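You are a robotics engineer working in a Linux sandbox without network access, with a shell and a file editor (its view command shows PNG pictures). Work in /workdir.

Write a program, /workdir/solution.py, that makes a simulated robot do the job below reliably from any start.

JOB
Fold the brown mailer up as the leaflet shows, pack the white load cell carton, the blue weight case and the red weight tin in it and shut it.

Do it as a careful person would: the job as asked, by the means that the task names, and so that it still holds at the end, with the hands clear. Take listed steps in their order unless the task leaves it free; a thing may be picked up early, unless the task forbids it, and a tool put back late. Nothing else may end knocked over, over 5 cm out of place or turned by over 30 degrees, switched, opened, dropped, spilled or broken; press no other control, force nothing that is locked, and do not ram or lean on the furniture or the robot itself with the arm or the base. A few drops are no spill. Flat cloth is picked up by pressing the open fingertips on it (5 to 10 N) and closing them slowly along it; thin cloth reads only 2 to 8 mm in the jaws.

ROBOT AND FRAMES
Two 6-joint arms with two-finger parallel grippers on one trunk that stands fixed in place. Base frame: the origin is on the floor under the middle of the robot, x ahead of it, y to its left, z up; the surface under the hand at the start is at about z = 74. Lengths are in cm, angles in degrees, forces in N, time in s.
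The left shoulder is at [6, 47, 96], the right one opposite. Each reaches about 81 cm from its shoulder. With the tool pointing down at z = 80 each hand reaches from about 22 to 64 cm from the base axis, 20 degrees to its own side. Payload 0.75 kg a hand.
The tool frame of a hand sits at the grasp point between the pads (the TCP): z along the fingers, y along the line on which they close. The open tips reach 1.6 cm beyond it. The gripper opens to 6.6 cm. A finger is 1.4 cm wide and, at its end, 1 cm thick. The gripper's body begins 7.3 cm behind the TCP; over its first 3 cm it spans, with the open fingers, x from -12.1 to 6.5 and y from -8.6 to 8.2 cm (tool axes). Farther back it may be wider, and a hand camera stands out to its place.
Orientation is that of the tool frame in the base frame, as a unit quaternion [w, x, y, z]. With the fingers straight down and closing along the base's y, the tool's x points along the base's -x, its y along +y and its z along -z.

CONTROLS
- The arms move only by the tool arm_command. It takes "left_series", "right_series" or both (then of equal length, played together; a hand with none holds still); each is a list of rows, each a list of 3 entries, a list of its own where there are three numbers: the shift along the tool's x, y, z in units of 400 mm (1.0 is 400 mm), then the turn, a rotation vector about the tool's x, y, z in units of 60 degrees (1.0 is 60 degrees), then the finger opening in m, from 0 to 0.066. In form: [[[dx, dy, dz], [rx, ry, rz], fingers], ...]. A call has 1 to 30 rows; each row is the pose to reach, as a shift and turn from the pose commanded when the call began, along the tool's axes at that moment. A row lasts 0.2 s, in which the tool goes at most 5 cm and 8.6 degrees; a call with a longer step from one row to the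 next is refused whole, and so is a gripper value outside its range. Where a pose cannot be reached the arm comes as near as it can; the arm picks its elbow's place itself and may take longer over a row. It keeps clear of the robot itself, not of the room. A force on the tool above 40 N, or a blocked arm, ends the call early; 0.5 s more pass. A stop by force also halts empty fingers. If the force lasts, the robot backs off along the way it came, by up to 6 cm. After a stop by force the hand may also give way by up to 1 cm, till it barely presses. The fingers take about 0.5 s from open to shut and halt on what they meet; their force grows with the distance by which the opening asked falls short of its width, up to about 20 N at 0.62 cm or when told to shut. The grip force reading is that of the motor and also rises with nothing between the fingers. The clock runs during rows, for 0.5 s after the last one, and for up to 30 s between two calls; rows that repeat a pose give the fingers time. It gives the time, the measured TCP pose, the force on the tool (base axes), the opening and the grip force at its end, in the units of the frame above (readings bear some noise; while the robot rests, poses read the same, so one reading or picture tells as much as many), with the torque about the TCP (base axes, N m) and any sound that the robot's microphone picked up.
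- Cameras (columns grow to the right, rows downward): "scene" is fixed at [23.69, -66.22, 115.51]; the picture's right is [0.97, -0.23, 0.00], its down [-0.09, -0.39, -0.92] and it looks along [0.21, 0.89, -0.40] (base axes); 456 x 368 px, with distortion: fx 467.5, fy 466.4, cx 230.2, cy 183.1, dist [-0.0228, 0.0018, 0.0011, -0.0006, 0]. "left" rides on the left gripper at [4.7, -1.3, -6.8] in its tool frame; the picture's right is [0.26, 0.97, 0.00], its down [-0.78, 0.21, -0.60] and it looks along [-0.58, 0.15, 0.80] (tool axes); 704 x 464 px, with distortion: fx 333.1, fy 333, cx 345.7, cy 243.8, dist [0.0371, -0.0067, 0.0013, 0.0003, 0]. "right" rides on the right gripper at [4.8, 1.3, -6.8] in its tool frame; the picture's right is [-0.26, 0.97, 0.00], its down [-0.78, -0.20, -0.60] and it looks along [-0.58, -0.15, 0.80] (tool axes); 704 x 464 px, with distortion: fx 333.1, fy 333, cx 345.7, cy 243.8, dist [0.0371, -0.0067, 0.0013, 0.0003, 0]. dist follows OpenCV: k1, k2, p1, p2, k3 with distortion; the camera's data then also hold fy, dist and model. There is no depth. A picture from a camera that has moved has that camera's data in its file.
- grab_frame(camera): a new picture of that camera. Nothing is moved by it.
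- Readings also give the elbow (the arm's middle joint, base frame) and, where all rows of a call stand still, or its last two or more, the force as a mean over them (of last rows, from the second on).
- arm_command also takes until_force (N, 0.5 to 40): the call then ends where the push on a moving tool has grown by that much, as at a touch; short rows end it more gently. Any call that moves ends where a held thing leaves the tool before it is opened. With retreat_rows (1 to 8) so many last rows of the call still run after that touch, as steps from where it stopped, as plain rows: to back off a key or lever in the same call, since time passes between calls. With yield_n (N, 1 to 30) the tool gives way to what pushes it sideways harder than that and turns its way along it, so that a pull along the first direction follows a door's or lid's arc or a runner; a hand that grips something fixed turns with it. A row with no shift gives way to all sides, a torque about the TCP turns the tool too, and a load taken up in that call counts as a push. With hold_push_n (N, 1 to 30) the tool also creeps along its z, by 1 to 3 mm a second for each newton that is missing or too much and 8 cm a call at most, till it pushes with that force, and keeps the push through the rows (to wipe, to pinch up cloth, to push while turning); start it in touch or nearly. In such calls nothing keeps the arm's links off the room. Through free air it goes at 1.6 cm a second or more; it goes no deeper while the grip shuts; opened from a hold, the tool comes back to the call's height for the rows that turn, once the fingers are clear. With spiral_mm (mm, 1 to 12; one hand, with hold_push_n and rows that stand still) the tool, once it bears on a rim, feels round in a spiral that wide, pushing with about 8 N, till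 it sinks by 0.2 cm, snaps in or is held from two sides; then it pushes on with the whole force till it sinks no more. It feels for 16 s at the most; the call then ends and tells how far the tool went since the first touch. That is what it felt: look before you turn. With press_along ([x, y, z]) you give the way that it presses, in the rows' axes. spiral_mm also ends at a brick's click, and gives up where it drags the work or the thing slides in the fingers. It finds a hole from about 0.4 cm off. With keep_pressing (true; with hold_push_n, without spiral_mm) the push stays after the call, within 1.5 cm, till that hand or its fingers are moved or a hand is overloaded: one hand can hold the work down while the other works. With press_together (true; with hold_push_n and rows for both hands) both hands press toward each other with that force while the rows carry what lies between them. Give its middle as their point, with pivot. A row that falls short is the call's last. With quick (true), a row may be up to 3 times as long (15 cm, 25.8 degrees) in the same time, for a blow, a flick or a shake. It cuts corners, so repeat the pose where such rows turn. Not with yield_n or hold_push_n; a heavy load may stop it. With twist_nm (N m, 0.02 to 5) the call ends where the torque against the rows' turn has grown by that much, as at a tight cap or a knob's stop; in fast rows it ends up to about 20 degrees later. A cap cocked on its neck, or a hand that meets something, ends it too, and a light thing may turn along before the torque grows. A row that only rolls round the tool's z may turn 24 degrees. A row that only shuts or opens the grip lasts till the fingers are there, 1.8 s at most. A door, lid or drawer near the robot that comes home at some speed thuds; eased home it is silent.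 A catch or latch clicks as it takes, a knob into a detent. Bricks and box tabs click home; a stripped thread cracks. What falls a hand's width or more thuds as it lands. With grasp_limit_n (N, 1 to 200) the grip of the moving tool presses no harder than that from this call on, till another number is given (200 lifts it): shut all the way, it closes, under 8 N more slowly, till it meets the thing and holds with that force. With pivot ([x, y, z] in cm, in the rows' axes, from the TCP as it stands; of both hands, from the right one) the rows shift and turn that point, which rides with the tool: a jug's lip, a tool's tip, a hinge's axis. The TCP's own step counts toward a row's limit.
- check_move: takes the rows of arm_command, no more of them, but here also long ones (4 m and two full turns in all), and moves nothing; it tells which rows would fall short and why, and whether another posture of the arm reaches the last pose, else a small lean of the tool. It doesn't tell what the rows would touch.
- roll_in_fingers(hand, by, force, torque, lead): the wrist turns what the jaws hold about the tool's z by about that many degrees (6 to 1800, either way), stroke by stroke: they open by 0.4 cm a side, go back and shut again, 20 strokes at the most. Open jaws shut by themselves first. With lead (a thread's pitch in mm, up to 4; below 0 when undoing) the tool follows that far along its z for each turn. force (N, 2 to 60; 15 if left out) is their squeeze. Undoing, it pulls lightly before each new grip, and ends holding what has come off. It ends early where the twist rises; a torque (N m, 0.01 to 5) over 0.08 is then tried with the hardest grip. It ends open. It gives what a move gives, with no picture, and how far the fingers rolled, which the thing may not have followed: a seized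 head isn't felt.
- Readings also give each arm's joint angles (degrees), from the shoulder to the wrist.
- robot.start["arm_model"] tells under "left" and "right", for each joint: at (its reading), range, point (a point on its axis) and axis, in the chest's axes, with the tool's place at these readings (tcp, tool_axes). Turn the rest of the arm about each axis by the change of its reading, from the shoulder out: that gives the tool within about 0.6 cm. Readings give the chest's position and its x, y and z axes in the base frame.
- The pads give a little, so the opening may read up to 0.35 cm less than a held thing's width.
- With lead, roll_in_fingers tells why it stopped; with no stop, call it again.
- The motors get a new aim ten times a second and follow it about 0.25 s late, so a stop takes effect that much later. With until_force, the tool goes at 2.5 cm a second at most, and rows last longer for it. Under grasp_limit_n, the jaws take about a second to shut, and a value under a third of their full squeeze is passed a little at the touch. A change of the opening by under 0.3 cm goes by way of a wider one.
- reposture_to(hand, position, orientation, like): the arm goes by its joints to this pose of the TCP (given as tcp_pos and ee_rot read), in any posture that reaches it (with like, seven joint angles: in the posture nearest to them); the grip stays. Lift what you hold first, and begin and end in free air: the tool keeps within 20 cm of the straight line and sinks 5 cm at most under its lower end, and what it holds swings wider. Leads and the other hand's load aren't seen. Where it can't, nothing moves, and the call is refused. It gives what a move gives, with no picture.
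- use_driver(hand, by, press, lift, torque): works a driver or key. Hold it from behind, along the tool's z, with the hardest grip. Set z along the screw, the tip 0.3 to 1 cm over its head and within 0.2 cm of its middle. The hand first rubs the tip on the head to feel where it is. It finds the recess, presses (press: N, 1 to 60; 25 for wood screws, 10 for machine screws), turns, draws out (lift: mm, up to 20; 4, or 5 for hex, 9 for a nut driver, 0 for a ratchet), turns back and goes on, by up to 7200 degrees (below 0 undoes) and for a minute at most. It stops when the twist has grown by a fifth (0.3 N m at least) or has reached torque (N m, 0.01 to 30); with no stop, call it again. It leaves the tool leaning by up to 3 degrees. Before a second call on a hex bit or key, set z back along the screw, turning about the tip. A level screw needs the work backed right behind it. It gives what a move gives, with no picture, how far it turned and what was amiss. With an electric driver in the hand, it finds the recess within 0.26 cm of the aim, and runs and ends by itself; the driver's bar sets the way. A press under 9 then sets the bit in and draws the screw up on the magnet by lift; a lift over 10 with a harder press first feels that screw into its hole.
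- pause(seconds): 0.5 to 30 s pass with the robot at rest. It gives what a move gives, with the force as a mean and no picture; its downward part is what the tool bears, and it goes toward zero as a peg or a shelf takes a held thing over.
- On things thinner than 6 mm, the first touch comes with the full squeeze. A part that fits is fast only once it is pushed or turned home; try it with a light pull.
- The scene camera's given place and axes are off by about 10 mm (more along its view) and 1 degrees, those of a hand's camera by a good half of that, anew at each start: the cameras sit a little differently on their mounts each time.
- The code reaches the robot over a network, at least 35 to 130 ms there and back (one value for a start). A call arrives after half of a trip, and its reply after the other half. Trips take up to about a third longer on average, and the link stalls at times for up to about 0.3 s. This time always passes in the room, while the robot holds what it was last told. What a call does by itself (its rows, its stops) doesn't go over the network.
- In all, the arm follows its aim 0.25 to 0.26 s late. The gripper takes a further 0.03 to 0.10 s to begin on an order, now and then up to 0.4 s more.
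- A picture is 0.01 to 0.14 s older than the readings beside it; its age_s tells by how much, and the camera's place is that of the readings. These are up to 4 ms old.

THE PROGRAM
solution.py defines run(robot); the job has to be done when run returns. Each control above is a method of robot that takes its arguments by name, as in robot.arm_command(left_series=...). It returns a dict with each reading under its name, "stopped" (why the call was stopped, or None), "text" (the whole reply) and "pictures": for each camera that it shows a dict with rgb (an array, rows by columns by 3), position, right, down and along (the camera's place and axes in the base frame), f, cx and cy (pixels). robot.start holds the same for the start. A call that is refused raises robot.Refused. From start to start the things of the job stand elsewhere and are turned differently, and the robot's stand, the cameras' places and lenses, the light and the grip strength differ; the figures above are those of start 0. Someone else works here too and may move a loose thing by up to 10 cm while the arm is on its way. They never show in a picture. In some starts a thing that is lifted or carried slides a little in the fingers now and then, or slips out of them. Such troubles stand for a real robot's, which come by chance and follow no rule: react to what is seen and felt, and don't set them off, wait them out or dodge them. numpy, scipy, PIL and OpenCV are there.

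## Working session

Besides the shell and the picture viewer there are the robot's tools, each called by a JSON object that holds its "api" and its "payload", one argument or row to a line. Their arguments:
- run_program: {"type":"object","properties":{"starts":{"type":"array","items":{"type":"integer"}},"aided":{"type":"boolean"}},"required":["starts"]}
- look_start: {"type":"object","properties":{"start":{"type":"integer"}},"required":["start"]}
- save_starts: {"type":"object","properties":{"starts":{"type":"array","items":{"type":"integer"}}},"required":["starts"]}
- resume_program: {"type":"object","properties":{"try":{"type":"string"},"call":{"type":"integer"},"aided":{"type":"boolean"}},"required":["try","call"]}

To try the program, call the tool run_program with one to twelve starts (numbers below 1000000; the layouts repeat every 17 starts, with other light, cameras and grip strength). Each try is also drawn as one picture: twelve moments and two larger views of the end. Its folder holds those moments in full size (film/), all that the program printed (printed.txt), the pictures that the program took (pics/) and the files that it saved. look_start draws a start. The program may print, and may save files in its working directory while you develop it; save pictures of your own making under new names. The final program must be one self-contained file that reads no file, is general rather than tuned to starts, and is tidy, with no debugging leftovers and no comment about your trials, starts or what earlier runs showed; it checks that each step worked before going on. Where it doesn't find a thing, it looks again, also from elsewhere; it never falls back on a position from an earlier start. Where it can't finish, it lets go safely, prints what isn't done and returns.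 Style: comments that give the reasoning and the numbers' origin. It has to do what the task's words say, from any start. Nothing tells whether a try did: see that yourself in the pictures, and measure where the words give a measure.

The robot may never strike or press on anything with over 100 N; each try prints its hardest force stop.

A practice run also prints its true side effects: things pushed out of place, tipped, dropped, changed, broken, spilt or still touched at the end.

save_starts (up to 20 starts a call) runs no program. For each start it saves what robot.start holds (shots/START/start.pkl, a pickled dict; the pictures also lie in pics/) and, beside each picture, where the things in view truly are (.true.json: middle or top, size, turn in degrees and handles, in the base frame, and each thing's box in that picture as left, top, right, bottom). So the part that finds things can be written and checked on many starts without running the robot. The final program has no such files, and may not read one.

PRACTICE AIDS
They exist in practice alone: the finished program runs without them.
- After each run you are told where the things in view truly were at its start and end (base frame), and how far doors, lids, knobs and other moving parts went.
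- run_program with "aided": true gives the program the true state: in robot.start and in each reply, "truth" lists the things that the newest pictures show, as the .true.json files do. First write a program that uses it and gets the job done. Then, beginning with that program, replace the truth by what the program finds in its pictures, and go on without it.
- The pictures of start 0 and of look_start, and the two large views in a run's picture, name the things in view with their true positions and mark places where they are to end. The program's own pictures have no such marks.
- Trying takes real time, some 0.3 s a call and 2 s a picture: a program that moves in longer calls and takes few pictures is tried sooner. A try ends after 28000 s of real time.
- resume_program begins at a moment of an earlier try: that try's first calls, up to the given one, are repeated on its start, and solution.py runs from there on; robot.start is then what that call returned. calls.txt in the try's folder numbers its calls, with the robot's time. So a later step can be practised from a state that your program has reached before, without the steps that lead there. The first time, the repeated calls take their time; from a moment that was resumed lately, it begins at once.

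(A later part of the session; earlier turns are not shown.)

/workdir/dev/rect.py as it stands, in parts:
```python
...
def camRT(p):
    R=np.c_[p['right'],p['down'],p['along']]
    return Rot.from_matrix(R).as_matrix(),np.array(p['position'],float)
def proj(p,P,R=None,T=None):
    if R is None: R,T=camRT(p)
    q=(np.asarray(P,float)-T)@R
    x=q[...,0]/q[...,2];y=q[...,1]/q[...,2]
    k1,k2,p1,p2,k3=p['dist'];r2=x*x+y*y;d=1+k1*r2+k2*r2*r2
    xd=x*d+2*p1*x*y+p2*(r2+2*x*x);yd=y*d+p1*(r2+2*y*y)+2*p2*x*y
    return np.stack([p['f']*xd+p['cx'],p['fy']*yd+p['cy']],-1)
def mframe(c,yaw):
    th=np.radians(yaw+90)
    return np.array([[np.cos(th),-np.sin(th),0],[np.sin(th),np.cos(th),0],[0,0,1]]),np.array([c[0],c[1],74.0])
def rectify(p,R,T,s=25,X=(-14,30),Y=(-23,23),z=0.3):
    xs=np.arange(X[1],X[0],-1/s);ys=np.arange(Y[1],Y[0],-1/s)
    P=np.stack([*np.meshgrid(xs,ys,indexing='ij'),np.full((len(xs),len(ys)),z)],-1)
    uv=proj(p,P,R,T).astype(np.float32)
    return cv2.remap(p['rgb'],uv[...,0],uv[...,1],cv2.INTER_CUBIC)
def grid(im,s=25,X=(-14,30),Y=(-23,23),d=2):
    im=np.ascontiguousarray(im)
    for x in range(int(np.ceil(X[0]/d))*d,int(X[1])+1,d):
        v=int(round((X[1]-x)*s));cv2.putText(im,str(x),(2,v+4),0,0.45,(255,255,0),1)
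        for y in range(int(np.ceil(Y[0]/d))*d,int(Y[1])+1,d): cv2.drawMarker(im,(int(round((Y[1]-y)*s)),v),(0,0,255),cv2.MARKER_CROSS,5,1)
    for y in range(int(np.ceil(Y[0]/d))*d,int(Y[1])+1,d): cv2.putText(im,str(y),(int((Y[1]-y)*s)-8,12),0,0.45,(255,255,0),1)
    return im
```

View /workdir/pics/m.png

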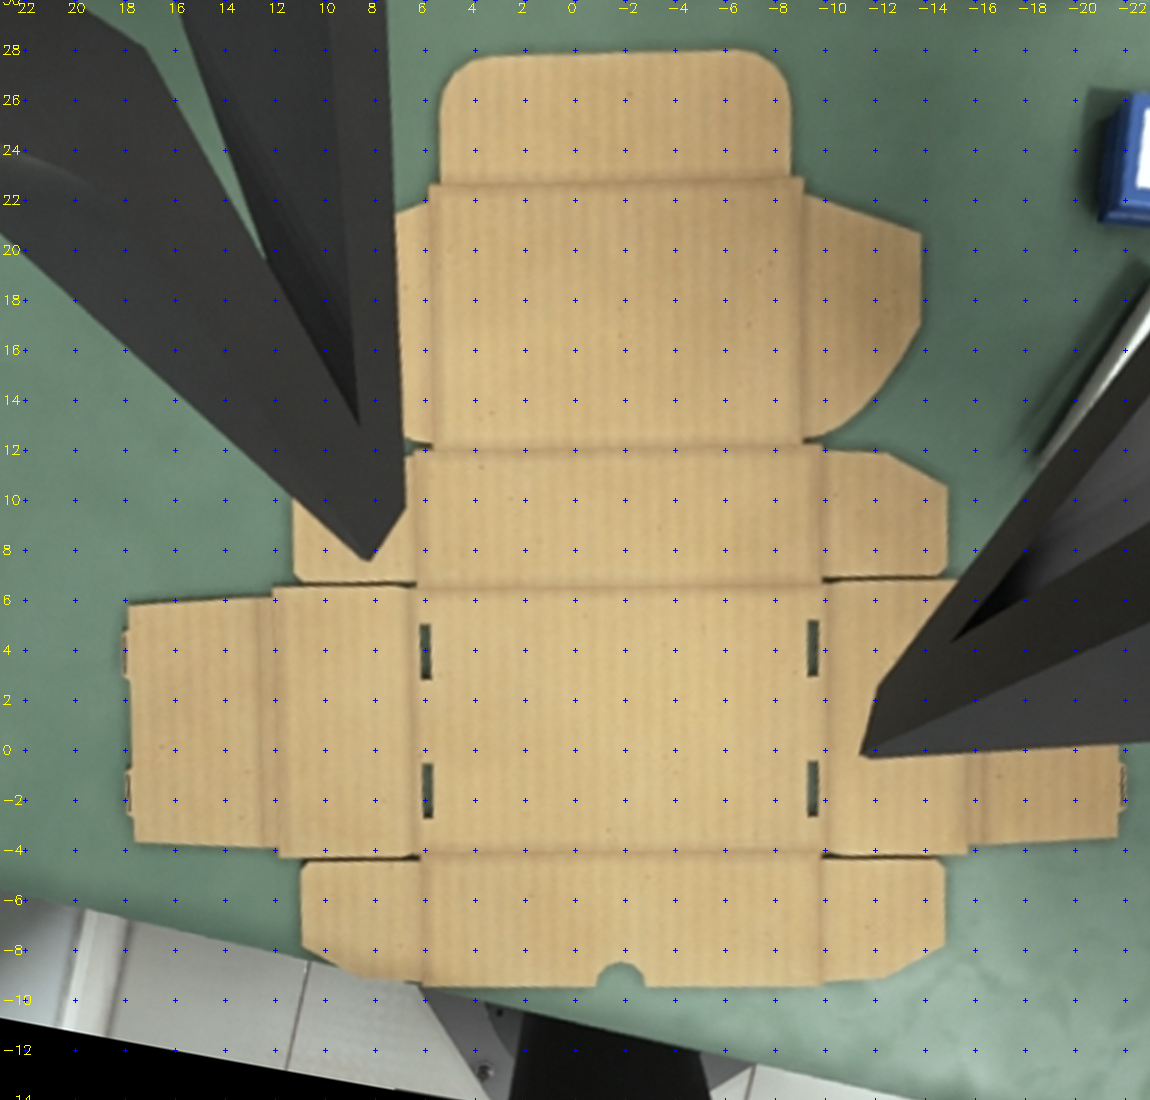

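```bash
cd /workdir; python3 - <<'EOF'
import sys; sys.path.insert(0,'dev')
from rect import *
from scipy.optimize import least_squares
L=pickle.load(open('runs/003_start4/log.pkl','rb'))
p=L[1][1]
Rm,Tm=mframe([34.8,8.3],-77)
R,T=camRT(p); R=Rm.T@R;T=Rm.T@(T-Tm)
px=np.array([(414,855),(830,855),(410,587),(830,580),(433,449),(803,445),(432,184),(801,178),(278,857),(273,589),(969,855)])
M=np.array([(-5.65,8.82),(-5.65,-8.82),(5.65,8.82),(5.65,-8.82),(11.42,7.7),(11.42,-7.7),(22.35,7.7),(22.35,-7.7),(-5.65,14.65),(5.65,14.65),(-5.65,-14.65)])
uv=proj(p,np.c_[30-px[:,1]/25,23-px[:,0]/25,np.full(len(px),.3)],R,T)
M=np.c_[M,np.full(len(M),.3)]
f=lambda x:(proj(p,M,Rot.from_rotvec(x[:3]).as_matrix()@R,T+x[3:])-uv).ravel()
s=least_squares(f,np.zeros(6));print(np.degrees(s.x[:3]),s.x[3:],s.fun.round(1))
R2=Rot.from_rotvec(s.x[:3]).as_matrix()@R;T2=T+s.x[3:]
pickle.dump((R2,T2),open('dev/tmp.pkl','wb'))
X=(-13,29);Y=(-22,22)
im=grid(rectify(p,R2,T2,30,X,Y),30,X,Y,1)
cv2.imwrite('pics/m.png',im[...,::-1])
EOF
```

```text
[ 1.2009454   1.50854574 -0.47681128] [-0.1172641   1.12461358  1.74522495] [ 0.5  0.1 -0.1  0.8  0.2 -0.5 -0.5 -1.4 -0.4 -0.3 -0.1  0.1  0.4 -0.6
 -0.7  0.1  0.6  0.7  0.4 -0.2 -0.4  1.1]
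```

View /workdir/pics/m.png

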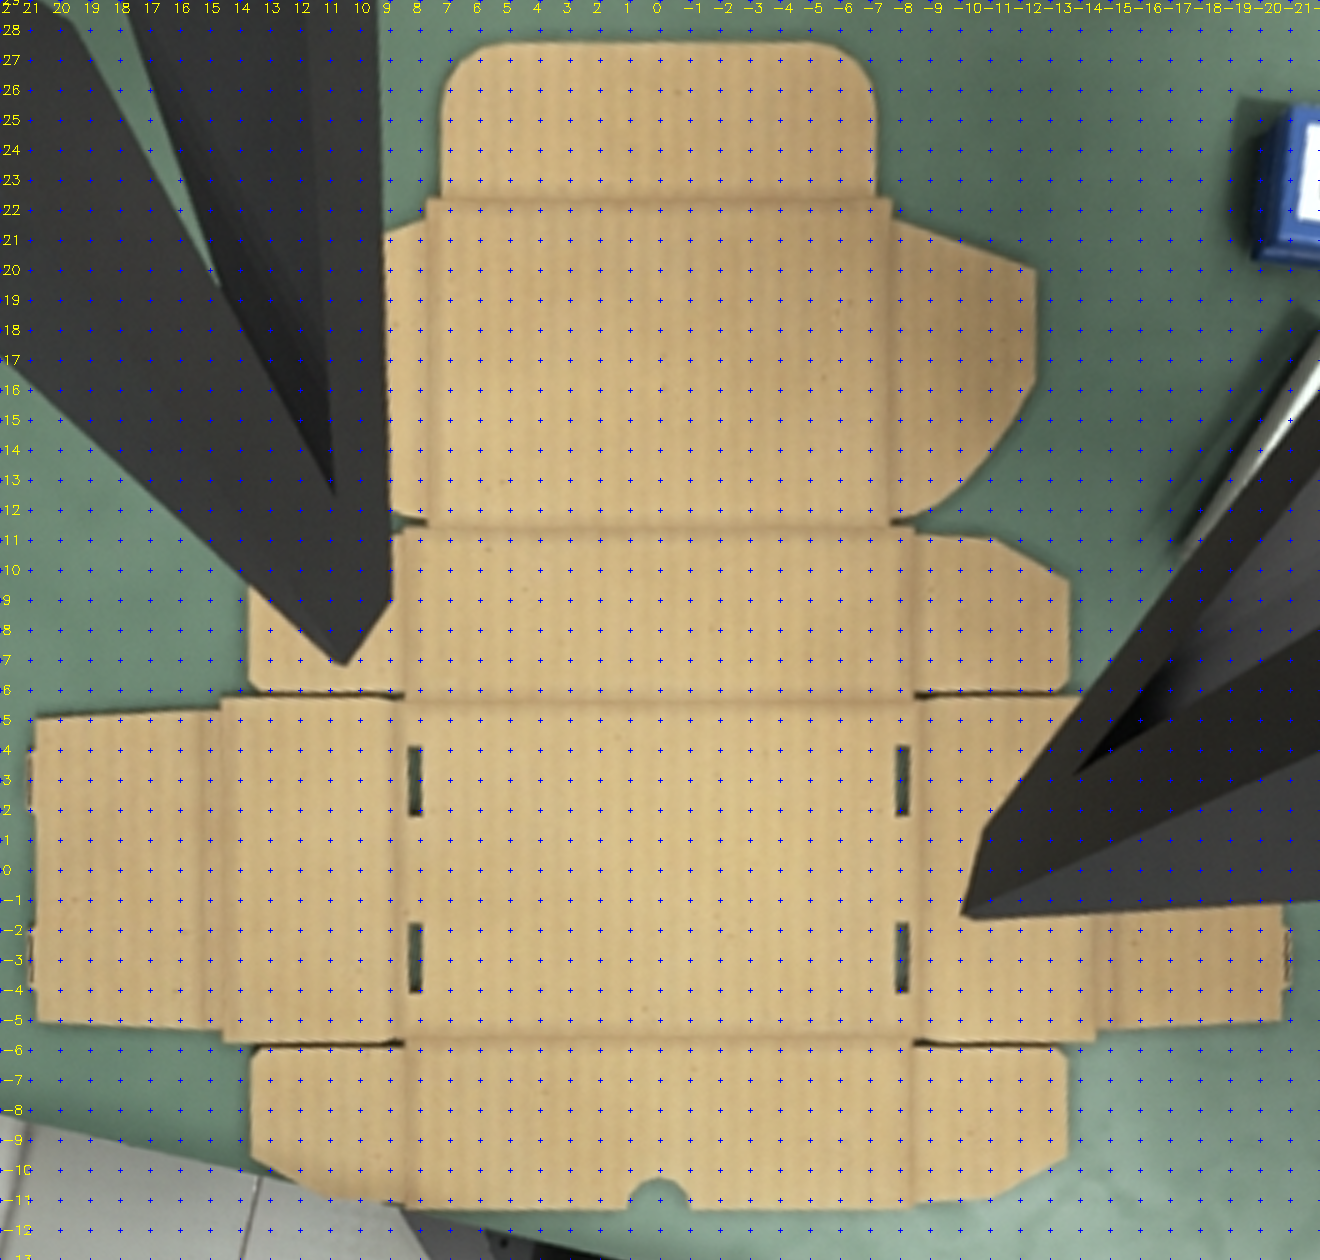

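```bash
cd /workdir
cat > dev/core0.py <<'EOF'
import math
import numpy as np, cv2
from scipy.spatial.transform import Rotation as Rot
HANDS=('left','right')
SIDE={'left':1,'right':-1}
TIP=1.6
DOWN = np.diag([-1.,1,-1])
def V(*a): return np.array(a,float)
def unit(v): v=np.asarray(v,float); return v/np.linalg.norm(v)
def rot(v): return cv2.Rodrigues(np.asarray(v,float))[0]
def rotvec(R): return Rot.from_matrix(R).as_rotvec()
def rx(d): return rot([math.radians(d),0,0])
def ry(d): return rot([0,math.radians(d),0])
def rz(d): return rot([0,0,math.radians(d)])
def quat_to_R(q): return Rot.from_quat([q[1], q[2], q[3], q[0]]).as_matrix()
def pose(p,R):
    T=np.eye(4);T[:3,:3]=R;T[:3,3]=p;return T
def inv(T): return pose(-T[:3,:3].T@T[:3,3],T[:3,:3].T)
def apply(T,P): return np.asarray(P,float)@T[:3,:3].T+T[:3,3]
def shift(x,y,z): return pose([x,y,z],np.eye(3))
def blend(A,B,s): return pose(A[:3,3]+(B[:3,3]-A[:3,3])*s,A[:3,:3]@rot(rotvec(A[:3,:3].T@B[:3,:3])*s))
def gap(A,B): return np.linalg.norm(A[:3,3]-B[:3,3]),math.degrees(np.linalg.norm(rotvec(A[:3,:3].T@B[:3,:3])))
def tool(yaw=0,lean=0,towards=0):
    """fingers down turned by yaw, then the hand leans by lean so that its body goes towards azimuth"""
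    a=math.radians(towards)
    return rot(V(-math.sin(a),math.cos(a),0)*math.radians(lean))@rz(yaw)@DOWN
L1,L2,L3=30.58,30.0,19.97+TIP
def chain(h,T):
    """T: tip pose. returns joint angles, points, axes or None"""
    S=V(6,47*SIDE[h],96); z=T[:3,2]; W=T[:3,3]-L3*z; d=W-S
    r=math.hypot(d[0],d[1]); D=np.linalg.norm(d)
    out=V(d[0],d[1],0)/r; up=V(0,0,1); lat=np.cross(up,out)
    c=min(1,(L1*L1+D*D-L2*L2)/(2*L1*D))
    el=math.atan2(d[2],r)+math.acos(c)
    E=S+L1*(out*math.cos(el)+up*math.sin(el)); f=unit(W-E)
    pit=np.cross(f,z); bend=math.degrees(math.atan2(np.linalg.norm(pit),f@z)); pit=unit(pit)
    roll=math.degrees(math.atan2(np.cross(lat,pit)@f,lat@pit))
    y=T[:3,1]
    spin=math.degrees(math.atan2(np.cross(pit,y)@z,pit@y))
    q=V(math.degrees(math.atan2(d[1],d[0])),78.7-math.degrees(el),11.3+math.degrees(el-math.asin(f[2])),roll,bend,spin)
    return q,np.array([S,S,E,W,W,W]),np.array([up,lat,lat,f,pit,z]),D
def margin(h,T):
    q,_,_,D=chain(h,T)
    return min(70-q[1],126-q[4],175-abs(q[5]),175-abs(q[3]),q[4]-8,(60.4-D)*10)
class Bot:
    def __init__(s, robot):
        s.r=robot; s.last=robot.start
        s.cmd={h:s.read(h) for h in HANDS}
        s.grip={h:s.last[h+'_gripper_width'] for h in HANDS}
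    def read(s,h):
        return pose(s.last[h+'_tcp_pos'],quat_to_R(s.last[h+'_ee_rot']))@shift(0,0,TIP)
    def play(s,series,**kw):
        n=max(len(v) for v in series.values())
        for i in range(0,n,30):
            args={};end={}
            for h,v in series.items():
                part=[v[min(k,len(v)-1)] for k in range(i,min(n,i+30))]
                B=inv(s.cmd[h]@shift(0,0,-TIP)); rows=[]
                for T,g in part:
                    D=B@T@shift(0,0,-TIP)
                    rows.append([(D[:3,3]/40).tolist(),(np.degrees(rotvec(D[:3,:3]))/60).tolist(),float(np.clip(g/100,0,0.066))])
                args[h+'_series']=rows; end[h]=part[-1]
            s.last=s.r.arm_command(**args,**kw)
            for h in series: s.cmd[h],s.grip[h]=end[h]
            extra=[l for l in s.last['text'].split('\n') if not l.startswith(('left_','right_','chest','time','left joints','right joints'))]
            if extra or s.last['stopped']: print('   !!',s.last['stopped'],extra)
            if s.last['stopped'] or any('out of reach' in l for l in extra):
                for h in series: s.cmd[h]=s.read(h)
                return False
        return True
    def line(s,A,B,g,step=3.0,turn=8.0):
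        d,a=gap(A,B); n=max(1,int(math.ceil(max(d/step,a/turn))))
        return [(blend(A,B,k/n),g) for k in range(1,n+1)]
    def path(s,h,Ts,g=None,step=3.0,hold=0):
        g=s.grip[h] if g is None else g; A=s.cmd[h]; rows=[]
        for B in Ts: rows+=s.line(A,B,g,step); A=B
        return rows+[rows[-1]]*hold
    def move(s,h,*Ts,g=None,step=3.0,hold=0,**kw):
        return s.play({h:s.path(h,Ts,g,step,hold)},**kw)
EOF
python3 - <<'EOF'
import sys; sys.path.insert(0,'dev')
from core0 import *
import pickle
L=pickle.load(open('runs/003_start4/log.pkl','rb'))
for c,p,r,t in L[::3]:
    for h in HANDS:
        T=pose(r[h+'_tcp_pos'],quat_to_R(r[h+'_ee_rot']))@shift(0,0,TIP)
        print(h,chain(h,T)[0].round(1),r[h+'_joint angles'])
EOF
cat dev/core0.py > solution.py; cat >> solution.py <<'EOF'
import pickle
def run(robot):
    b=Bot(robot); log=[]
    def shot(c):
        r=robot.grab_frame(camera=c); log.append((c,r['pictures'][c],{k:v for k,v in b.last.items() if k!='pictures'},b.cmd[c].copy()))
    rng=np.random.default_rng(0)
    b.move('right',pose([30,-30,102],DOWN))
    for h in HANDS:
        s=SIDE[h]
        for g in (0,3.3,6.6):
            b.move(h,pose([36,8 if s>0 else -2,86],tool(-s*20 if s>0 else 40,10,-90*(-s))),g=g,hold=3); shot(h)
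        n=0
        while n<26:
            p=V(rng.uniform(28,46),rng.uniform(-6,20),rng.uniform(80,90))
            T=pose(p,tool(rng.uniform(-110,110),rng.uniform(0,40),rng.uniform(0,360)))
            if margin(h,T)<6 or T[0,2]>0.35: continue
            if min(margin(h,blend(b.cmd[h],T,k/10)) for k in range(11))<3: continue
            if min(apply(T,[[-12.1,3,-11],[-12.1,-3,-11],[3,8.6,-9],[3,-8.6,-9],[-3,8.6,-9],[-3,-8.6,-9]])[:,2])<80: continue
            c=apply(T,[4.7,0,-8.4]); a=T[:3,:3]@V(-0.4,0.1*s,0.9)
            if a[2]>-0.6: continue
            hit=c+a*(74-c[2])/a[2]
            if np.linalg.norm(hit[:2]-[38,9])>9: continue
            b.move(h,T,hold=1); shot(h); n+=1
        b.move(h,pose([30,30*s,102],DOWN))
    pickle.dump(log,open('log.pkl','wb'))
EOF
```

```text
left [-42.7  45.9  28.4 -25.1 123.5 -41.7] [42.7, 45.9, 0.0, 28.5, 25.2, 123.5, 41.6]
right [ 38.4   1.2 101.    0.   78.4  38.6] [38.4, 1.4, 0.0, 100.8, -0.1, 78.4, 38.5]
left [-48.8  16.9  96.7 -22.4  87.6 -31.9] [48.8, 17.0, 0.0, 96.6, 22.4, 87.6, 31.8]
right [ 38.4   1.2 101.    0.   78.4  38.6] [38.4, 1.3, 0.0, 100.9, -0.1, 78.4, 38.5]
left [-58.1  -4.6 117.5 -44.3  25.9  80.9] [58.1, -4.5, 0.0, 117.4, 44.1, 26.1, -80.7]
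right [46.  20.8 96.4 -0.2 63.1 46.2] [46.0, 20.8, 0.0, 96.4, -0.1, 63.0, 46.1]
left [-58.   -4.5 117.2 -44.3  26.2  80.8] [58.1, -4.4, 0.0, 117.1, 44.1, 26.1, -80.7]
right [46.  21.1 96.   0.1 62.8  0.4] [46.0, 21.2, 0.0, 95.9, 0.1, 62.9, 0.4]
left [-58.1  -4.4 117.1 -44.1  26.   80.6] [58.0, -4.3, 0.0, 117.0, 44.2, 26.1, -80.7]
right [ 45.9  21.2  96.   -0.   62.8 135.9] [45.9, 21.3, 0.0, 95.9, 0.0, 62.8, 135.9]
left [-58.   -4.3 117.  -44.1  26.1  80.7] [58.0, -4.3, 0.0, 117.0, 44.2, 26.1, -80.7]
right [55.2 36.8 61.6 -0.5 81.8 55.7] [55.2, 36.9, 0.0, 61.5, -0.3, 81.9, 55.6]
```

{"api": "run_program", "payload": {
  "starts": [4]
}}

```text
start 4: the program ran to its end; ended at 169 s after 119 calls; force stops 0; side effects: none; picture: runs/004_start4/film.png
truly, at the start (base frame, cm): brown mailer middle [34.8, 8.3, 74.1], turned -77.0 degrees; white load cell carton middle [52.6, -9.3, 74.8], turned 161.0 degrees; brown mailer inside top [35.2, 8.4, 74.3], turned -77.0 degrees; blue weight case middle [61.7, -8.8, 74.8], turned 97.0 degrees; red weight tin middle [54.4, -17.0, 74.8], turned -71.0 degrees; brown mailer left back ear middle [40.5, 20.9, 74.1], turned to 0.0 degrees (shut 90.0, open 0.0); brown mailer left outer wall middle [32.1, 19.8, 74.1], turned to -0.0 degrees (shut 90.0, open 0.0); brown mailer left wall top middle [31.4, 22.9, 74.1], turned to 0.0 degrees (shut 90.0, open 0.0); brown mailer back wall middle [43.1, 10.3, 74.1], turned to -0.0 degrees (shut 90.0, open 0.0); brown mailer left inner wall middle [30.6, 26.0, 74.1], turned to 0.0 degrees (shut 90.0, open 0.0); brown mailer left lid wing middle [49.1, 21.8, 74.1], turned to 0.0 degrees (shut 90.0, open 0.0); blue spacer middle [36.5, -29.0, 74.6], turned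 -86.0 degrees; brown mailer left front ear middle [24.1, 17.1, 74.1], turned to -0.0 degrees (shut 90.0, open 0.0); thumb nut middle [44.0, -29.0, 74.7], turned 0.0 degrees; brown mailer lid middle [51.3, 12.2, 74.1], turned to -0.0 degrees (shut 90.0, open 0.0); brown mailer right inner wall middle [38.9, -9.4, 74.1], turned to 0.0 degrees (shut 90.0, open 0.0)
truly, at the end (base frame, cm): brown mailer middle [34.8, 8.3, 74.1], turned -77.0 degrees; white load cell carton middle [52.6, -9.3, 74.8], turned 161.0 degrees; brown mailer inside top [35.2, 8.4, 74.3], turned -77.0 degrees; blue weight case middle [61.7, -8.8, 74.8], turned 97.0 degrees; red weight tin middle [54.4, -17.0, 74.8], turned -71.0 degrees; bar load cell middle [29.0, -33.5, 76.5], turned -90.0 degrees; blue spacer middle [36.5, -29.0, 74.6], turned -86.0 degrees; brown mailer left inner wall middle [30.6, 26.0, 74.1], turned to 0.0 degrees (shut 90.0, open 0.0); brown mailer left wall top middle [31.4, 22.9, 74.1], turned to 0.0 degrees (shut 90.0, open 0.0); blue spacer middle [36.5, -37.5, 74.6], turned -95.0 degrees; brown mailer left outer wall middle [32.1, 19.8, 74.1], turned to -0.0 degrees (shut 90.0, open 0.0); thumb nut middle [44.0, -29.0, 74.7], turned 0.0 degrees; thumb nut middle [44.0, -37.0, 74.7], turned 0.0 degrees; brown mailer left back ear middle [40.5, 20.9, 74.1], turned to 0.0 degrees (shut 90.0, open 0.0); brown mailer left front ear middle [24.1, 17.1, 74.1], turned to -0.0 degrees (shut 90.0, open 0.0); overload stop middle [51.5, -29.0, 74.6], turned -90.0 degrees
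truly, parts that move: brown mailer left back ear turns from 90 (shut) to 0 (open) degrees: 0 at the start, 0 to 0 on the way, 0 at the end; brown mailer left outer wall turns from 90 (shut) to 0 (open) degrees: -0 at the start, -0 to -0 on the way, -0 at the end; brown mailer left wall top turns from 90 (shut) to 0 (open) degrees: 0 at the start, 0 to 0 on the way, 0 at the end; brown mailer back wall turns from 90 (shut) to 0 (open) degrees: -0 at the start, -0 to -0 on the way, -0 at the end; brown mailer left inner wall turns from 90 (shut) to 0 (open) degrees: 0 at the start, 0 to 0 on the way, 0 at the end; brown mailer left lid wing turns from 90 (shut) to 0 (open) degrees: 0 at the start, 0 to 0 on the way, 0 at the end; brown mailer left front ear turns from 90 (shut) to 0 (open) degrees: -0 at the start, -0 to -0 on the way, -0 at the end; brown mailer lid turns from 90 (shut) to 0 (open) degrees: -0 at the start, -0 to -0 on the way, -0 at the end
```

```bash
cd /workdir; cat > dev/flat0.py <<'EOF'
from core0 import *
from scipy.ndimage import map_coordinates
HALF=[(-10.3,0),(-10.45,0.52),(-10.85,0.92),(-11.35,1.05),(-11.35,8.5),(-11.15,8.5),(-10.95,11.05),(-9.55,13.65),(-6.3,13.65),(-5.9,13.2),(-5.78,13.2),(-5.78,14.6),(-5.35,14.6),(-5.05,20.78),(-4,20.78),(-3.9,21.1),(-2.1,21.1),(-2,20.78),(2,20.78),(2.1,21.1),(3.9,21.1),(4,20.78),(5.05,20.78),(5.35,14.6),(5.78,14.6),(5.78,13.2),(5.9,13.2),(6.3,13.65),(9.6,13.65),(11.05,11.05),(11.2,8.5),(11.75,8.4),(12.05,9.2),(12.7,10.1),(14.2,11.3),(16.25,12.55),(20.0,12.55),(21.75,7.7),(22.35,7.7),(22.35,7.25),(25.3,7.25),(26.2,7.07),(26.93,6.58),(27.42,5.85),(27.6,4.95),(27.6,0)]
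OUT=np.array(HALF+[(x,-y) for x,y in HALF[-2:0:-1]])
def samples(poly,sp=0.4,inward=False):
    P=[];N=[];I=[]
    area=np.sum(poly[:,0]*np.roll(poly[:,1],-1)-poly[:,1]*np.roll(poly[:,0],-1))
    for i,(a,b) in enumerate(zip(poly,np.roll(poly,-1,0))):
        L=np.linalg.norm(b-a)
        if L<0.8: continue
        n=int((L-0.4)/sp)+1; d=(b-a)/L
        for k in range(n):
            P.append(a+d*(0.2+(L-0.4)*(k+.5)/n)); N.append(V(d[1],-d[0])*np.sign(area)*(-1 if inward else 1)); I.append(i)
    return np.array(P),np.array(N),np.array(I)
SL=[np.array([(sx*1.8,sy*7.9),(sx*4.15,sy*7.9),(sx*4.15,sy*8.35),(sx*1.8,sy*8.35)]) for sx in(1,-1) for sy in(1,-1)]
def campose(p): return pose(p['position'],Rot.from_matrix(np.c_[p['right'],p['down'],p['along']]).as_matrix())
def project(p,C,P):
    q=(np.asarray(P,float)-C[:3,3])@C[:3,:3]
    z=np.maximum(q[...,2],0.5)
    x=q[...,0]/z;y=q[...,1]/z
    k1,k2,p1,p2,k3=p['dist'];r2=np.minimum(x*x+y*y,2.5);d=1+k1*r2+k2*r2*r2
    return np.stack([p['f']*(x*d+2*p1*x*y+p2*(r2+2*x*x))+p['cx'],p['fy']*(y*d+p1*(r2+2*y*y)+2*p2*x*y)+p['cy']],-1)
def feat(p):
    im=cv2.GaussianBlur(p['rgb'].astype(np.float32),(0,0),0.7)
    br=(im[...,0]-im[...,1]); dark=im.max(-1)<72
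    return br,cv2.dilate(dark.astype(np.uint8),np.ones((3,3))).astype(np.float32),im
def twist(x): return pose(x[3:],rot(x[:3]))
def fit(p,C,outline=OUT,radii=(40,25,12,6,4,3)):
    br,dark,im=feat(p); P,N,I=samples(outline); H,W=br.shape
    P=np.c_[P,np.zeros(len(P))];N=np.c_[N,np.zeros(len(N))]
    C0=C.copy()
    for R in radii:
      for _ in range(2):
        facing=((C[:3,3]-P)*N).sum(1)>0
        Q=P.copy();Q[:,2]=np.where(facing,0.02,0.28)
        uv=project(p,C,Q); t=project(p,C,Q+0.05*np.c_[-N[:,1],N[:,0],N[:,2]])-uv
        n=np.c_[t[:,1],-t[:,0]];n/=np.linalg.norm(n,axis=1)[:,None]+1e-9
        n*=np.sign(((project(p,C,Q+0.05*N)-uv)*n).sum(1))[:,None]
        s=np.arange(-R-3,R+3.01,0.5); G=uv[:,None]+n[:,None]*s[None,:,None]
        prof=map_coordinates(br,[G[...,1],G[...,0]],order=1,mode='constant',cval=np.nan)
        dk=map_coordinates(dark,[G[...,1],G[...,0]],order=1,mode='constant',cval=1)
        g=prof[:,:-12]+prof[:,2:-10]+prof[:,4:-8]-prof[:,8:-4]-prof[:,10:-2]-prof[:,12:]
        ok=(prof[:,:-12]>8)&(prof[:,12:]<-3)&(dk[:,12:]<.5)&(dk[:,:-12]<.5)
        g=np.where(ok,np.nan_to_num(g),0)
        k=np.argmax(g*(1-0.3*np.abs(s[6:-6])/R),1); good=g[np.arange(len(k)),k]>50
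        off=s[6:-6][k]
        J=np.stack([((project(p,C@twist(np.eye(6)[j]*1e-4),Q)-uv)*n).sum(1)/1e-4 for j in range(6)],1)
        w=good*1.0; x0=np.r_[rotvec(C0[:3,:3].T@C[:3,:3]),(C[:3,3]-C0[:3,3])@C[:3,:3]]
        Pi=np.diag(1/np.array([.08]*3+[2.]*3)**2)*max(1,R/2)**2
        for it in range(5):
            x=np.linalg.solve(J.T@(J*w[:,None])+Pi,J.T@(w*off)-Pi@x0)
            r=off-J@x; w=good/(1+(r/max(0.7,R/6))**2)
        C=C@twist(x)
    cov=np.linalg.inv(J.T@(J*w[:,None])*0.1+Pi)
    return C,dict(n=int(good.sum()),rms=np.sqrt((w*r*r).sum()/max(1,w.sum())),r=r,good=good,I=I,uv=uv,cov=cov,scale=np.linalg.norm(Q-C[:3,3],axis=1)/333,facing=facing)
EOF
cat > dev/t1.py <<'EOF'
import sys,pickle; sys.path.insert(0,'dev')
from flat0 import *
L=pickle.load(open('runs/004_start4/log.pkl','rb'))
M=pose([34.8,8.3,74],rz(13)); out=[];ims=[];acc={}
for c,p,r,cmd in L:
    C0=campose(p); C,info=fit(p,inv(M)@C0); Cw=M@C
    T=pose(r[c+'_tcp_pos'],quat_to_R(r[c+'_ee_rot']))@shift(0,0,TIP)
    Tt=Cw@inv(C0)@T
    print(c[0],info['n'],'%.2f'%info['rms'],'dtip',(Tt[:3,3]-T[:3,3]).round(2),'drot',np.degrees(rotvec(Tt[:3,:3]@T[:3,:3].T)).round(1),'rd-cmd',(T[:3,3]-cmd[:3,3]).round(2),np.round(gap(T,cmd)[1],1),chain(c,T)[0].round(0))
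    out.append((c,T,Tt,C0,Cw,info['cov'],info['n'],info['rms']))
    if info['n']>80:
      for i,rr,sc in zip(info['I'][info['good']],info['r'][info['good']],info['scale'][info['good']]): acc.setdefault(i,[]).append(rr*sc)
    im=p['rgb'].copy()
    for u,g in zip(info['uv'],info['good']):
        if np.abs(u).max()<2000: cv2.circle(im,tuple(map(int,u)),2,(255,0,0) if g else (0,0,255),-1)
    ims.append(cv2.resize(im[::-1,::-1,::-1],None,fx=.4,fy=.4,interpolation=cv2.INTER_AREA))
pickle.dump(out,open('dev/fit4.pkl','wb'))
for i in sorted(acc): print(OUT[i],'%.2f'%np.median(acc[i]),end='; ')
cv2.imwrite('pics/m.png',np.vstack([np.hstack(ims[::2][i*6:i*6+6]) for i in range(4)]))
EOF
python3 dev/t1.py
```

```text
l 123 0.05 dtip [-1.09  0.94  0.84] drot [0.4 2.5 1.2] rd-cmd [ 0.34 -0.06  0.61] 0.6 [-50.  27.  87.  -7.  58. -27.]
l 161 0.16 dtip [-1.05  0.98  0.83] drot [0.3 2.5 1.1] rd-cmd [ 0.32 -0.06  0.58] 0.6 [-50.  27.  87.  -7.  58. -27.]
l 165 0.12 dtip [-1.05  0.97  0.82] drot [0.4 2.5 1.2] rd-cmd [ 0.28 -0.05  0.56] 0.5 [-50.  27.  87.  -7.  58. -27.]
l 136 0.08 dtip [-0.28  1.53  1.31] drot [0.8 1.4 2.4] rd-cmd [0.12 0.05 0.2 ] 0.4 [-67.  49.  63.  24.  82.  10.]
l 70 0.16 dtip [-0.78 -0.24  0.96] drot [0.2 2.4 1.1] rd-cmd [-0.22  0.1  -1.03] 1.4 [-49.  36.  86. -11.  40. -90.]
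l 148 0.12 dtip [ 0.01 -0.88  0.76] drot [1.  1.9 1.6] rd-cmd [0.13 0.02 0.13] 0.1 [ -57.   48.   54.    9.   80. -145.]
l 159 0.09 dtip [-0.93 -0.07  0.68] drot [1.3 1.9 1.8] rd-cmd [0.14 0.05 0.14] 0.2 [-62.  59.  39.  10.  88. -81.]
l 218 0.16 dtip [-1.05  0.28  1.01] drot [0.7 2.4 1.1] rd-cmd [ 0.09  0.12 -0.91] 1.3 [-53.  28.  81.  -7.  64. -65.]
l 142 0.13 dtip [-0.83 -0.    0.75] drot [1.1 1.5 1.5] rd-cmd [0.06 0.07 0.16] 0.4 [ -66.   42.   73.    8.   74. -102.]
l 138 0.03 dtip [ 0.53 -0.77  1.19] drot [0.6 2.5 0.6] rd-cmd [0.09 0.08 0.11] 0.3 [ -42.   43.   65.  -13.   69. -146.]
l 132 0.07 dtip [-0.48 -0.47  0.96] drot [1.1 2.1 1.6] rd-cmd [ 0.03  0.27 -0.93] 1.3 [ -60.   37.   83.    2.   58. -111.]
l 187 0.16 dtip [-0.07 -0.12  1.94] drot [ 0.   2.2 -0.4] rd-cmd [0.05 0.23 0.03] 0.4 [-34.  49.  50. -36.  89. -89.]
l 177 0.23 dtip [-0.53  0.96  1.81] drot [-0.1  2.3  0. ] rd-cmd [ 0.12 -0.21  0.4 ] 0.6 [-27.  53.  49. -30.  96.  -9.]
l 102 0.10 dtip [0.2  1.58 1.25] drot [0.9 2.1 0.9] rd-cmd [-0.08  0.15 -1.1 ] 1.5 [-51.  46.  58. -12.  87.  36.]
l 171 0.11 dtip [-1.1   1.1   0.67] drot [0.2 2.3 1.6] rd-cmd [-0.01 -0.16 -0.55] 0.9 [-46.  18.  95.   1.  61. -13.]
l 117 0.13 dtip [-0.91 -0.17  0.78] drot [0.8 2.2 1.4] rd-cmd [0.13 0.24 0.03] 0.5 [-51.  40.  75.  -3.  51. -87.]
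l 131 0.16 dtip [-1.2   0.06  0.96] drot [0.5 2.1 1.3] rd-cmd [-0.04  0.01  0.12] 0.6 [-47.  42.  68.   0.  70. -60.]
l 144 0.05 dtip [-0.04  1.72  1.  ] drot [0.5 2.1 2. ] rd-cmd [ 0.05  0.14 -1.  ] 1.1 [-50.  34.  78.  11.  67.  39.]
l 135 0.24 dtip [-0.72  1.41  1.02] drot [0.3 2.3 1.2] rd-cmd [-0.05 -0.06  0.18] 0.5 [-45.  42.  64.  -2.  76.  10.]
l 126 0.12 dtip [ 0.43 -0.74  1.75] drot [-0.4  2.5 -0.1] rd-cmd [-0.16  0.   -0.88] 1.2 [ -28.   33.   84.  -36.   67. -103.]
l 160 0.10 dtip [-1.28  0.46  0.77] drot [-0.   2.5  1. ] rd-cmd [-0.01  0.05 -0.79] 1.2 [-43.  26.  90. -13.  50. -41.]
l 150 0.13 dtip [-0.67  0.81  1.28] drot [1.  0.8 2.6] rd-cmd [ 0.23 -0.18  0.35] 0.9 [-67.  38.  75.  29.  93.  -6.]
l 148 0.16 dtip [-1.11  0.37  1.15] drot [0.3 2.4 1.2] rd-cmd [-0.02  0.04 -0.73] 1.2 [-40.  25.  95. -12.  60. -29.]
l 163 0.13 dtip [-0.86 -0.05  1.18] drot [0.6 2.3 1.1] rd-cmd [-0.18  0.17 -1.07] 1.0 [-51.  23.  92.  -8.  65. -71.]
l 120 0.12 dtip [0.23 1.5  0.57] drot [-0.4  3.   0.9] rd-cmd [-0.15  0.05  0.18] 0.5 [-36.  24. 104. -28.  49.  76.]
l 230 0.10 dtip [-0.99  0.92  0.74] drot [0.6 2.5 1.5] rd-cmd [ 0.14  0.1  -0.53] 0.7 [-52.  10. 112.  -7.  49. -26.]
l 139 0.09 dtip [-1.08  0.75  0.94] drot [1.  1.4 2.2] rd-cmd [0.15 0.06 0.2 ] 0.3 [-62.  40.  69.  21.  86. -35.]
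l 147 0.12 dtip [-1.1   0.13  0.82] drot [0.7 2.4 1.3] rd-cmd [-0.09  0.04 -1.1 ] 1.2 [-52.  33.  80.  -5.  56. -69.]
l 171 0.14 dtip [-0.58  0.77  1.71] drot [0.7 2.4 0.7] rd-cmd [-0.07 -0.09  0.23] 0.4 [-43.  46.  56. -14.  95. -17.]
r 85 0.11 dtip [-0.5   0.28  0.5 ] drot [ 0.9 -1.2 -2. ] rd-cmd [ 0.19 -0.18 -0.05] 0.5 [54. 36. 72.  6. 64. 12.]
r 125 0.08 dtip [-0.43  0.1   0.37] drot [ 1.3 -1.3 -1.8] rd-cmd [ 0.23 -0.17 -0.05] 0.5 [54. 36. 72.  6. 64. 12.]
r 175 0.10 dtip [-0.41  0.03  0.34] drot [ 1.4 -1.3 -1.7] rd-cmd [ 0.17 -0.14 -0.05] 0.4 [54. 36. 72.  6. 64. 12.]
r 206 0.11 dtip [-0.07  0.07  0.26] drot [ 1.  -1.  -1.9] rd-cmd [ 0.11 -0.26 -1.2 ] 1.4 [ 58.  33.  77.  14.  63. -22.]
r 165 0.09 dtip [-0.41  0.03  0.24] drot [ 0.9 -0.8 -1.8] rd-cmd [-0.07 -0.14 -1.26] 1.7 [56. 31. 86. 24. 46. -4.]
r 93 0.15 dtip [-0.29  0.88  0.37] drot [-0.4 -1.2 -2.3] rd-cmd [ 0.05 -0.03  0.09] 0.3 [ 48.  57.  37.  22.  83. 151.]
r 111 0.14 dtip [-0.47  1.05  0.48] drot [ 1.  -1.8 -2. ] rd-cmd [-0.08 -0.12 -0.78] 0.8 [ 60.  56.  36.  -5.  84. 166.]
r 151 0.09 dtip [-0.96  0.64  0.52] drot [ 1.9 -1.4 -1.4] rd-cmd [ 0.12 -0.24 -1.37] 1.7 [ 63.  36.  75.  -5.  49. 106.]
r 141 0.15 dtip [-0.65 -0.22 -0.04] drot [-0.3 -0.3 -1.9] rd-cmd [-0.09 -0.05  0.25] 0.3 [41. 32. 94. 51. 45. -7.]
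r 148 0.10 dtip [-0.26 -0.2   0.1 ] drot [-0.  -0.8 -2.2] rd-cmd [ 0.03 -0.08  0.12] 0.6 [ 44.  49.  55.  28.  70. -26.]
r 109 0.13 dtip [-0.09  0.08  0.83] drot [ 1.3 -0.3 -1.1] rd-cmd [-0.06 -0.53 -1.17] 1.8 [ 69.  45.  63.  -3.  60. -14.]
r 103 0.07 dtip [-0.82  0.85  0.57] drot [ 1.2 -1.4 -1.7] rd-cmd [-0.09 -0.11  0.04] 0.7 [ 62.  50.  55.  -0.  60. 134.]
r 230 0.15 dtip [-0.13  0.08  0.13] drot [ 0.4 -1.5 -2.3] rd-cmd [ 0.22 -0.16  0.09] 0.7 [56. 44. 53. 16. 90. -6.]
r 41 0.02 dtip [-0.64  0.71  0.75] drot [ 1.2  1.  -1.2] rd-cmd [ 0.15 -0.37  0.1 ] 0.7 [ 62.  39.  84.   0.  24. 140.]
r 94 0.13 dtip [-0.16  0.56  0.26] drot [-1.1 -0.6 -2.3] rd-cmd [ 0.06 -0.14  0.16] 0.5 [ 41.  47.  65.  39.  68. 134.]
r 111 0.04 dtip [-0.7   0.49  0.55] drot [ 0.7 -1.  -1.9] rd-cmd [-0.05 -0.17 -0.92] 1.3 [55. 24. 96. 29. 36. 96.]
r 217 0.15 dtip [0.15 0.29 0.29] drot [ 0.9 -1.4 -1.9] rd-cmd [ 0.1  -0.23 -0.98] 1.6 [ 56.  32.  76.   5.  72. -49.]
r 71 0.14 dtip [-1.01  0.87  0.75] drot [ 1.9 -1.2 -1.7] rd-cmd [ 0.17 -0.18 -0.08] 0.5 [ 68.  52.  54.  -6.  49. 146.]
r 136 0.18 dtip [0.01 0.3  0.48] drot [ 1.3 -1.2 -1.6] rd-cmd [ 0.11 -0.31 -1.29] 1.3 [ 63.  46.  65.  -0.  70. -27.]
r 131 0.20 dtip [-0.11  0.06  0.47] drot [ 1.6 -1.2 -1.9] rd-cmd [ 0.25 -0.17  0.07] 0.5 [ 64.  58.  36.  -1.  84. -20.]
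r 171 0.10 dtip [-0.32  0.35  0.56] drot [ 1.8 -1.3 -1.4] rd-cmd [-0.01 -0.23 -1.22] 1.6 [ 63.  38.  70. -12.  69.  -1.]
r 205 0.12 dtip [-0.65  0.    0.36] drot [ 1.2 -0.4 -1.4] rd-cmd [ 0.21 -0.26 -1.23] 1.6 [61. 34. 93. 32. 27. 15.]
r 158 0.14 dtip [-0.89  0.41  0.42] drot [ 1.8 -1.4 -1.7] rd-cmd [ 0.32 -0.16  0.02] 0.3 [65. 43. 63.  0. 60. 79.]
r 154 0.13 dtip [-1.11  0.2   0.53] drot [ 2.2 -0.6 -1.1] rd-cmd [-0.08 -0.17 -1.58] 2.0 [64. 39. 76.  4. 29. 81.]
r 145 0.23 dtip [-0.41  0.29  0.38] drot [ 0.7 -1.5 -2.4] rd-cmd [ 0.15 -0.1   0.09] 0.7 [61. 53. 41.  7. 84.  7.]
r 205 0.17 dtip [0.06 0.2  0.3 ] drot [ 0.4 -1.5 -2.2] rd-cmd [ 0.19  0.   -1.25] 1.3 [ 53.  46.  56.   9.  82. -42.]
r 155 0.13 dtip [-0.68  0.42  0.6 ] drot [ 2.1 -1.3 -1.4] rd-cmd [ 0.11 -0.04  0.06] 0.5 [ 72.  49.  54. -17.  74.  29.]
r 122 0.08 dtip [0.14 0.07 0.33] drot [ 0.5 -0.8 -1.7] rd-cmd [ 0.14 -0.19 -0.15] 0.6 [ 54.  42.  70.  16.  60. -54.]
r 159 0.13 dtip [-0.26  0.07  0.29] drot [ 0.8 -1.6 -2.1] rd-cmd [ 0.1  -0.23  0.09] 0.2 [ 50.  47.  47.   5.  87. -19.]
[-11.35   1.05] -0.00; [-11.15   8.5 ] 0.00; [-10.95  11.05] -0.00; [-9.55 13.65] -0.00; [-5.78 13.2 ] -0.00; [-5.35 14.6 ] 0.00; [-5.05 20.78] -0.00; [-3.9 21.1] -0.00; [-2.   20.78] -0.00; [ 2.1 21.1] -0.00; [ 4.   20.78] -0.00; [ 5.05 20.78] 0.00; [ 5.78 14.6 ] -0.00; [ 6.3  13.65] -0.00; [ 9.6  13.65] -0.00; [11.05 11.05] -0.00; [11.75  8.4 ] -0.03; [12.05  9.2 ] -0.04; [12.7 10.1] 0.00; [14.2 11.3] 0.00; [16.25 12.55] -0.00; [20.   12.55] -0.00; [22.35  7.25] -0.00; [25.3   7.25] -0.00; [26.2   7.07] -0.00; [26.93  6.58] -0.00; [27.42  5.85] -0.00; [27.6   4.95] -0.00; [27.6  0. ] -0.00; [27.6  -4.95] -0.00; [27.42 -5.85] -0.00; [26.93 -6.58] 0.00; [26.2  -7.07] 0.00; [25.3  -7.25] 0.00; [21.75 -7.7 ] -0.00; [ 20.   -12.55] 0.00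; [ 16.25 -12.55] 0.00; [ 14.2 -11.3] 0.00; [ 12.7 -10.1] -0.03; [12.05 -9.2 ] -0.04; [11.2 -8.5] -0.00; [ 11.05 -11.05] -0.00; [  9.6  -13.65] 0.00; [  5.78 -13.2 ] -0.00; [  5.35 -14.6 ] -0.00; [  5.05 -20.78] -0.00; [  3.9 -21.1] -0.00; [  2.   -20.78] -0.00; [ -2.1 -21.1] -0.00; [ -4.   -20.78] -0.00; [ -5.05 -20.78] -0.00; [ -5.78 -14.6 ] -0.00; [ -6.3  -13.65] 0.00; [ -9.55 -13.65] 0.00; [-10.95 -11.05] -0.00; [-11.35  -8.5 ] -0.00; 
```

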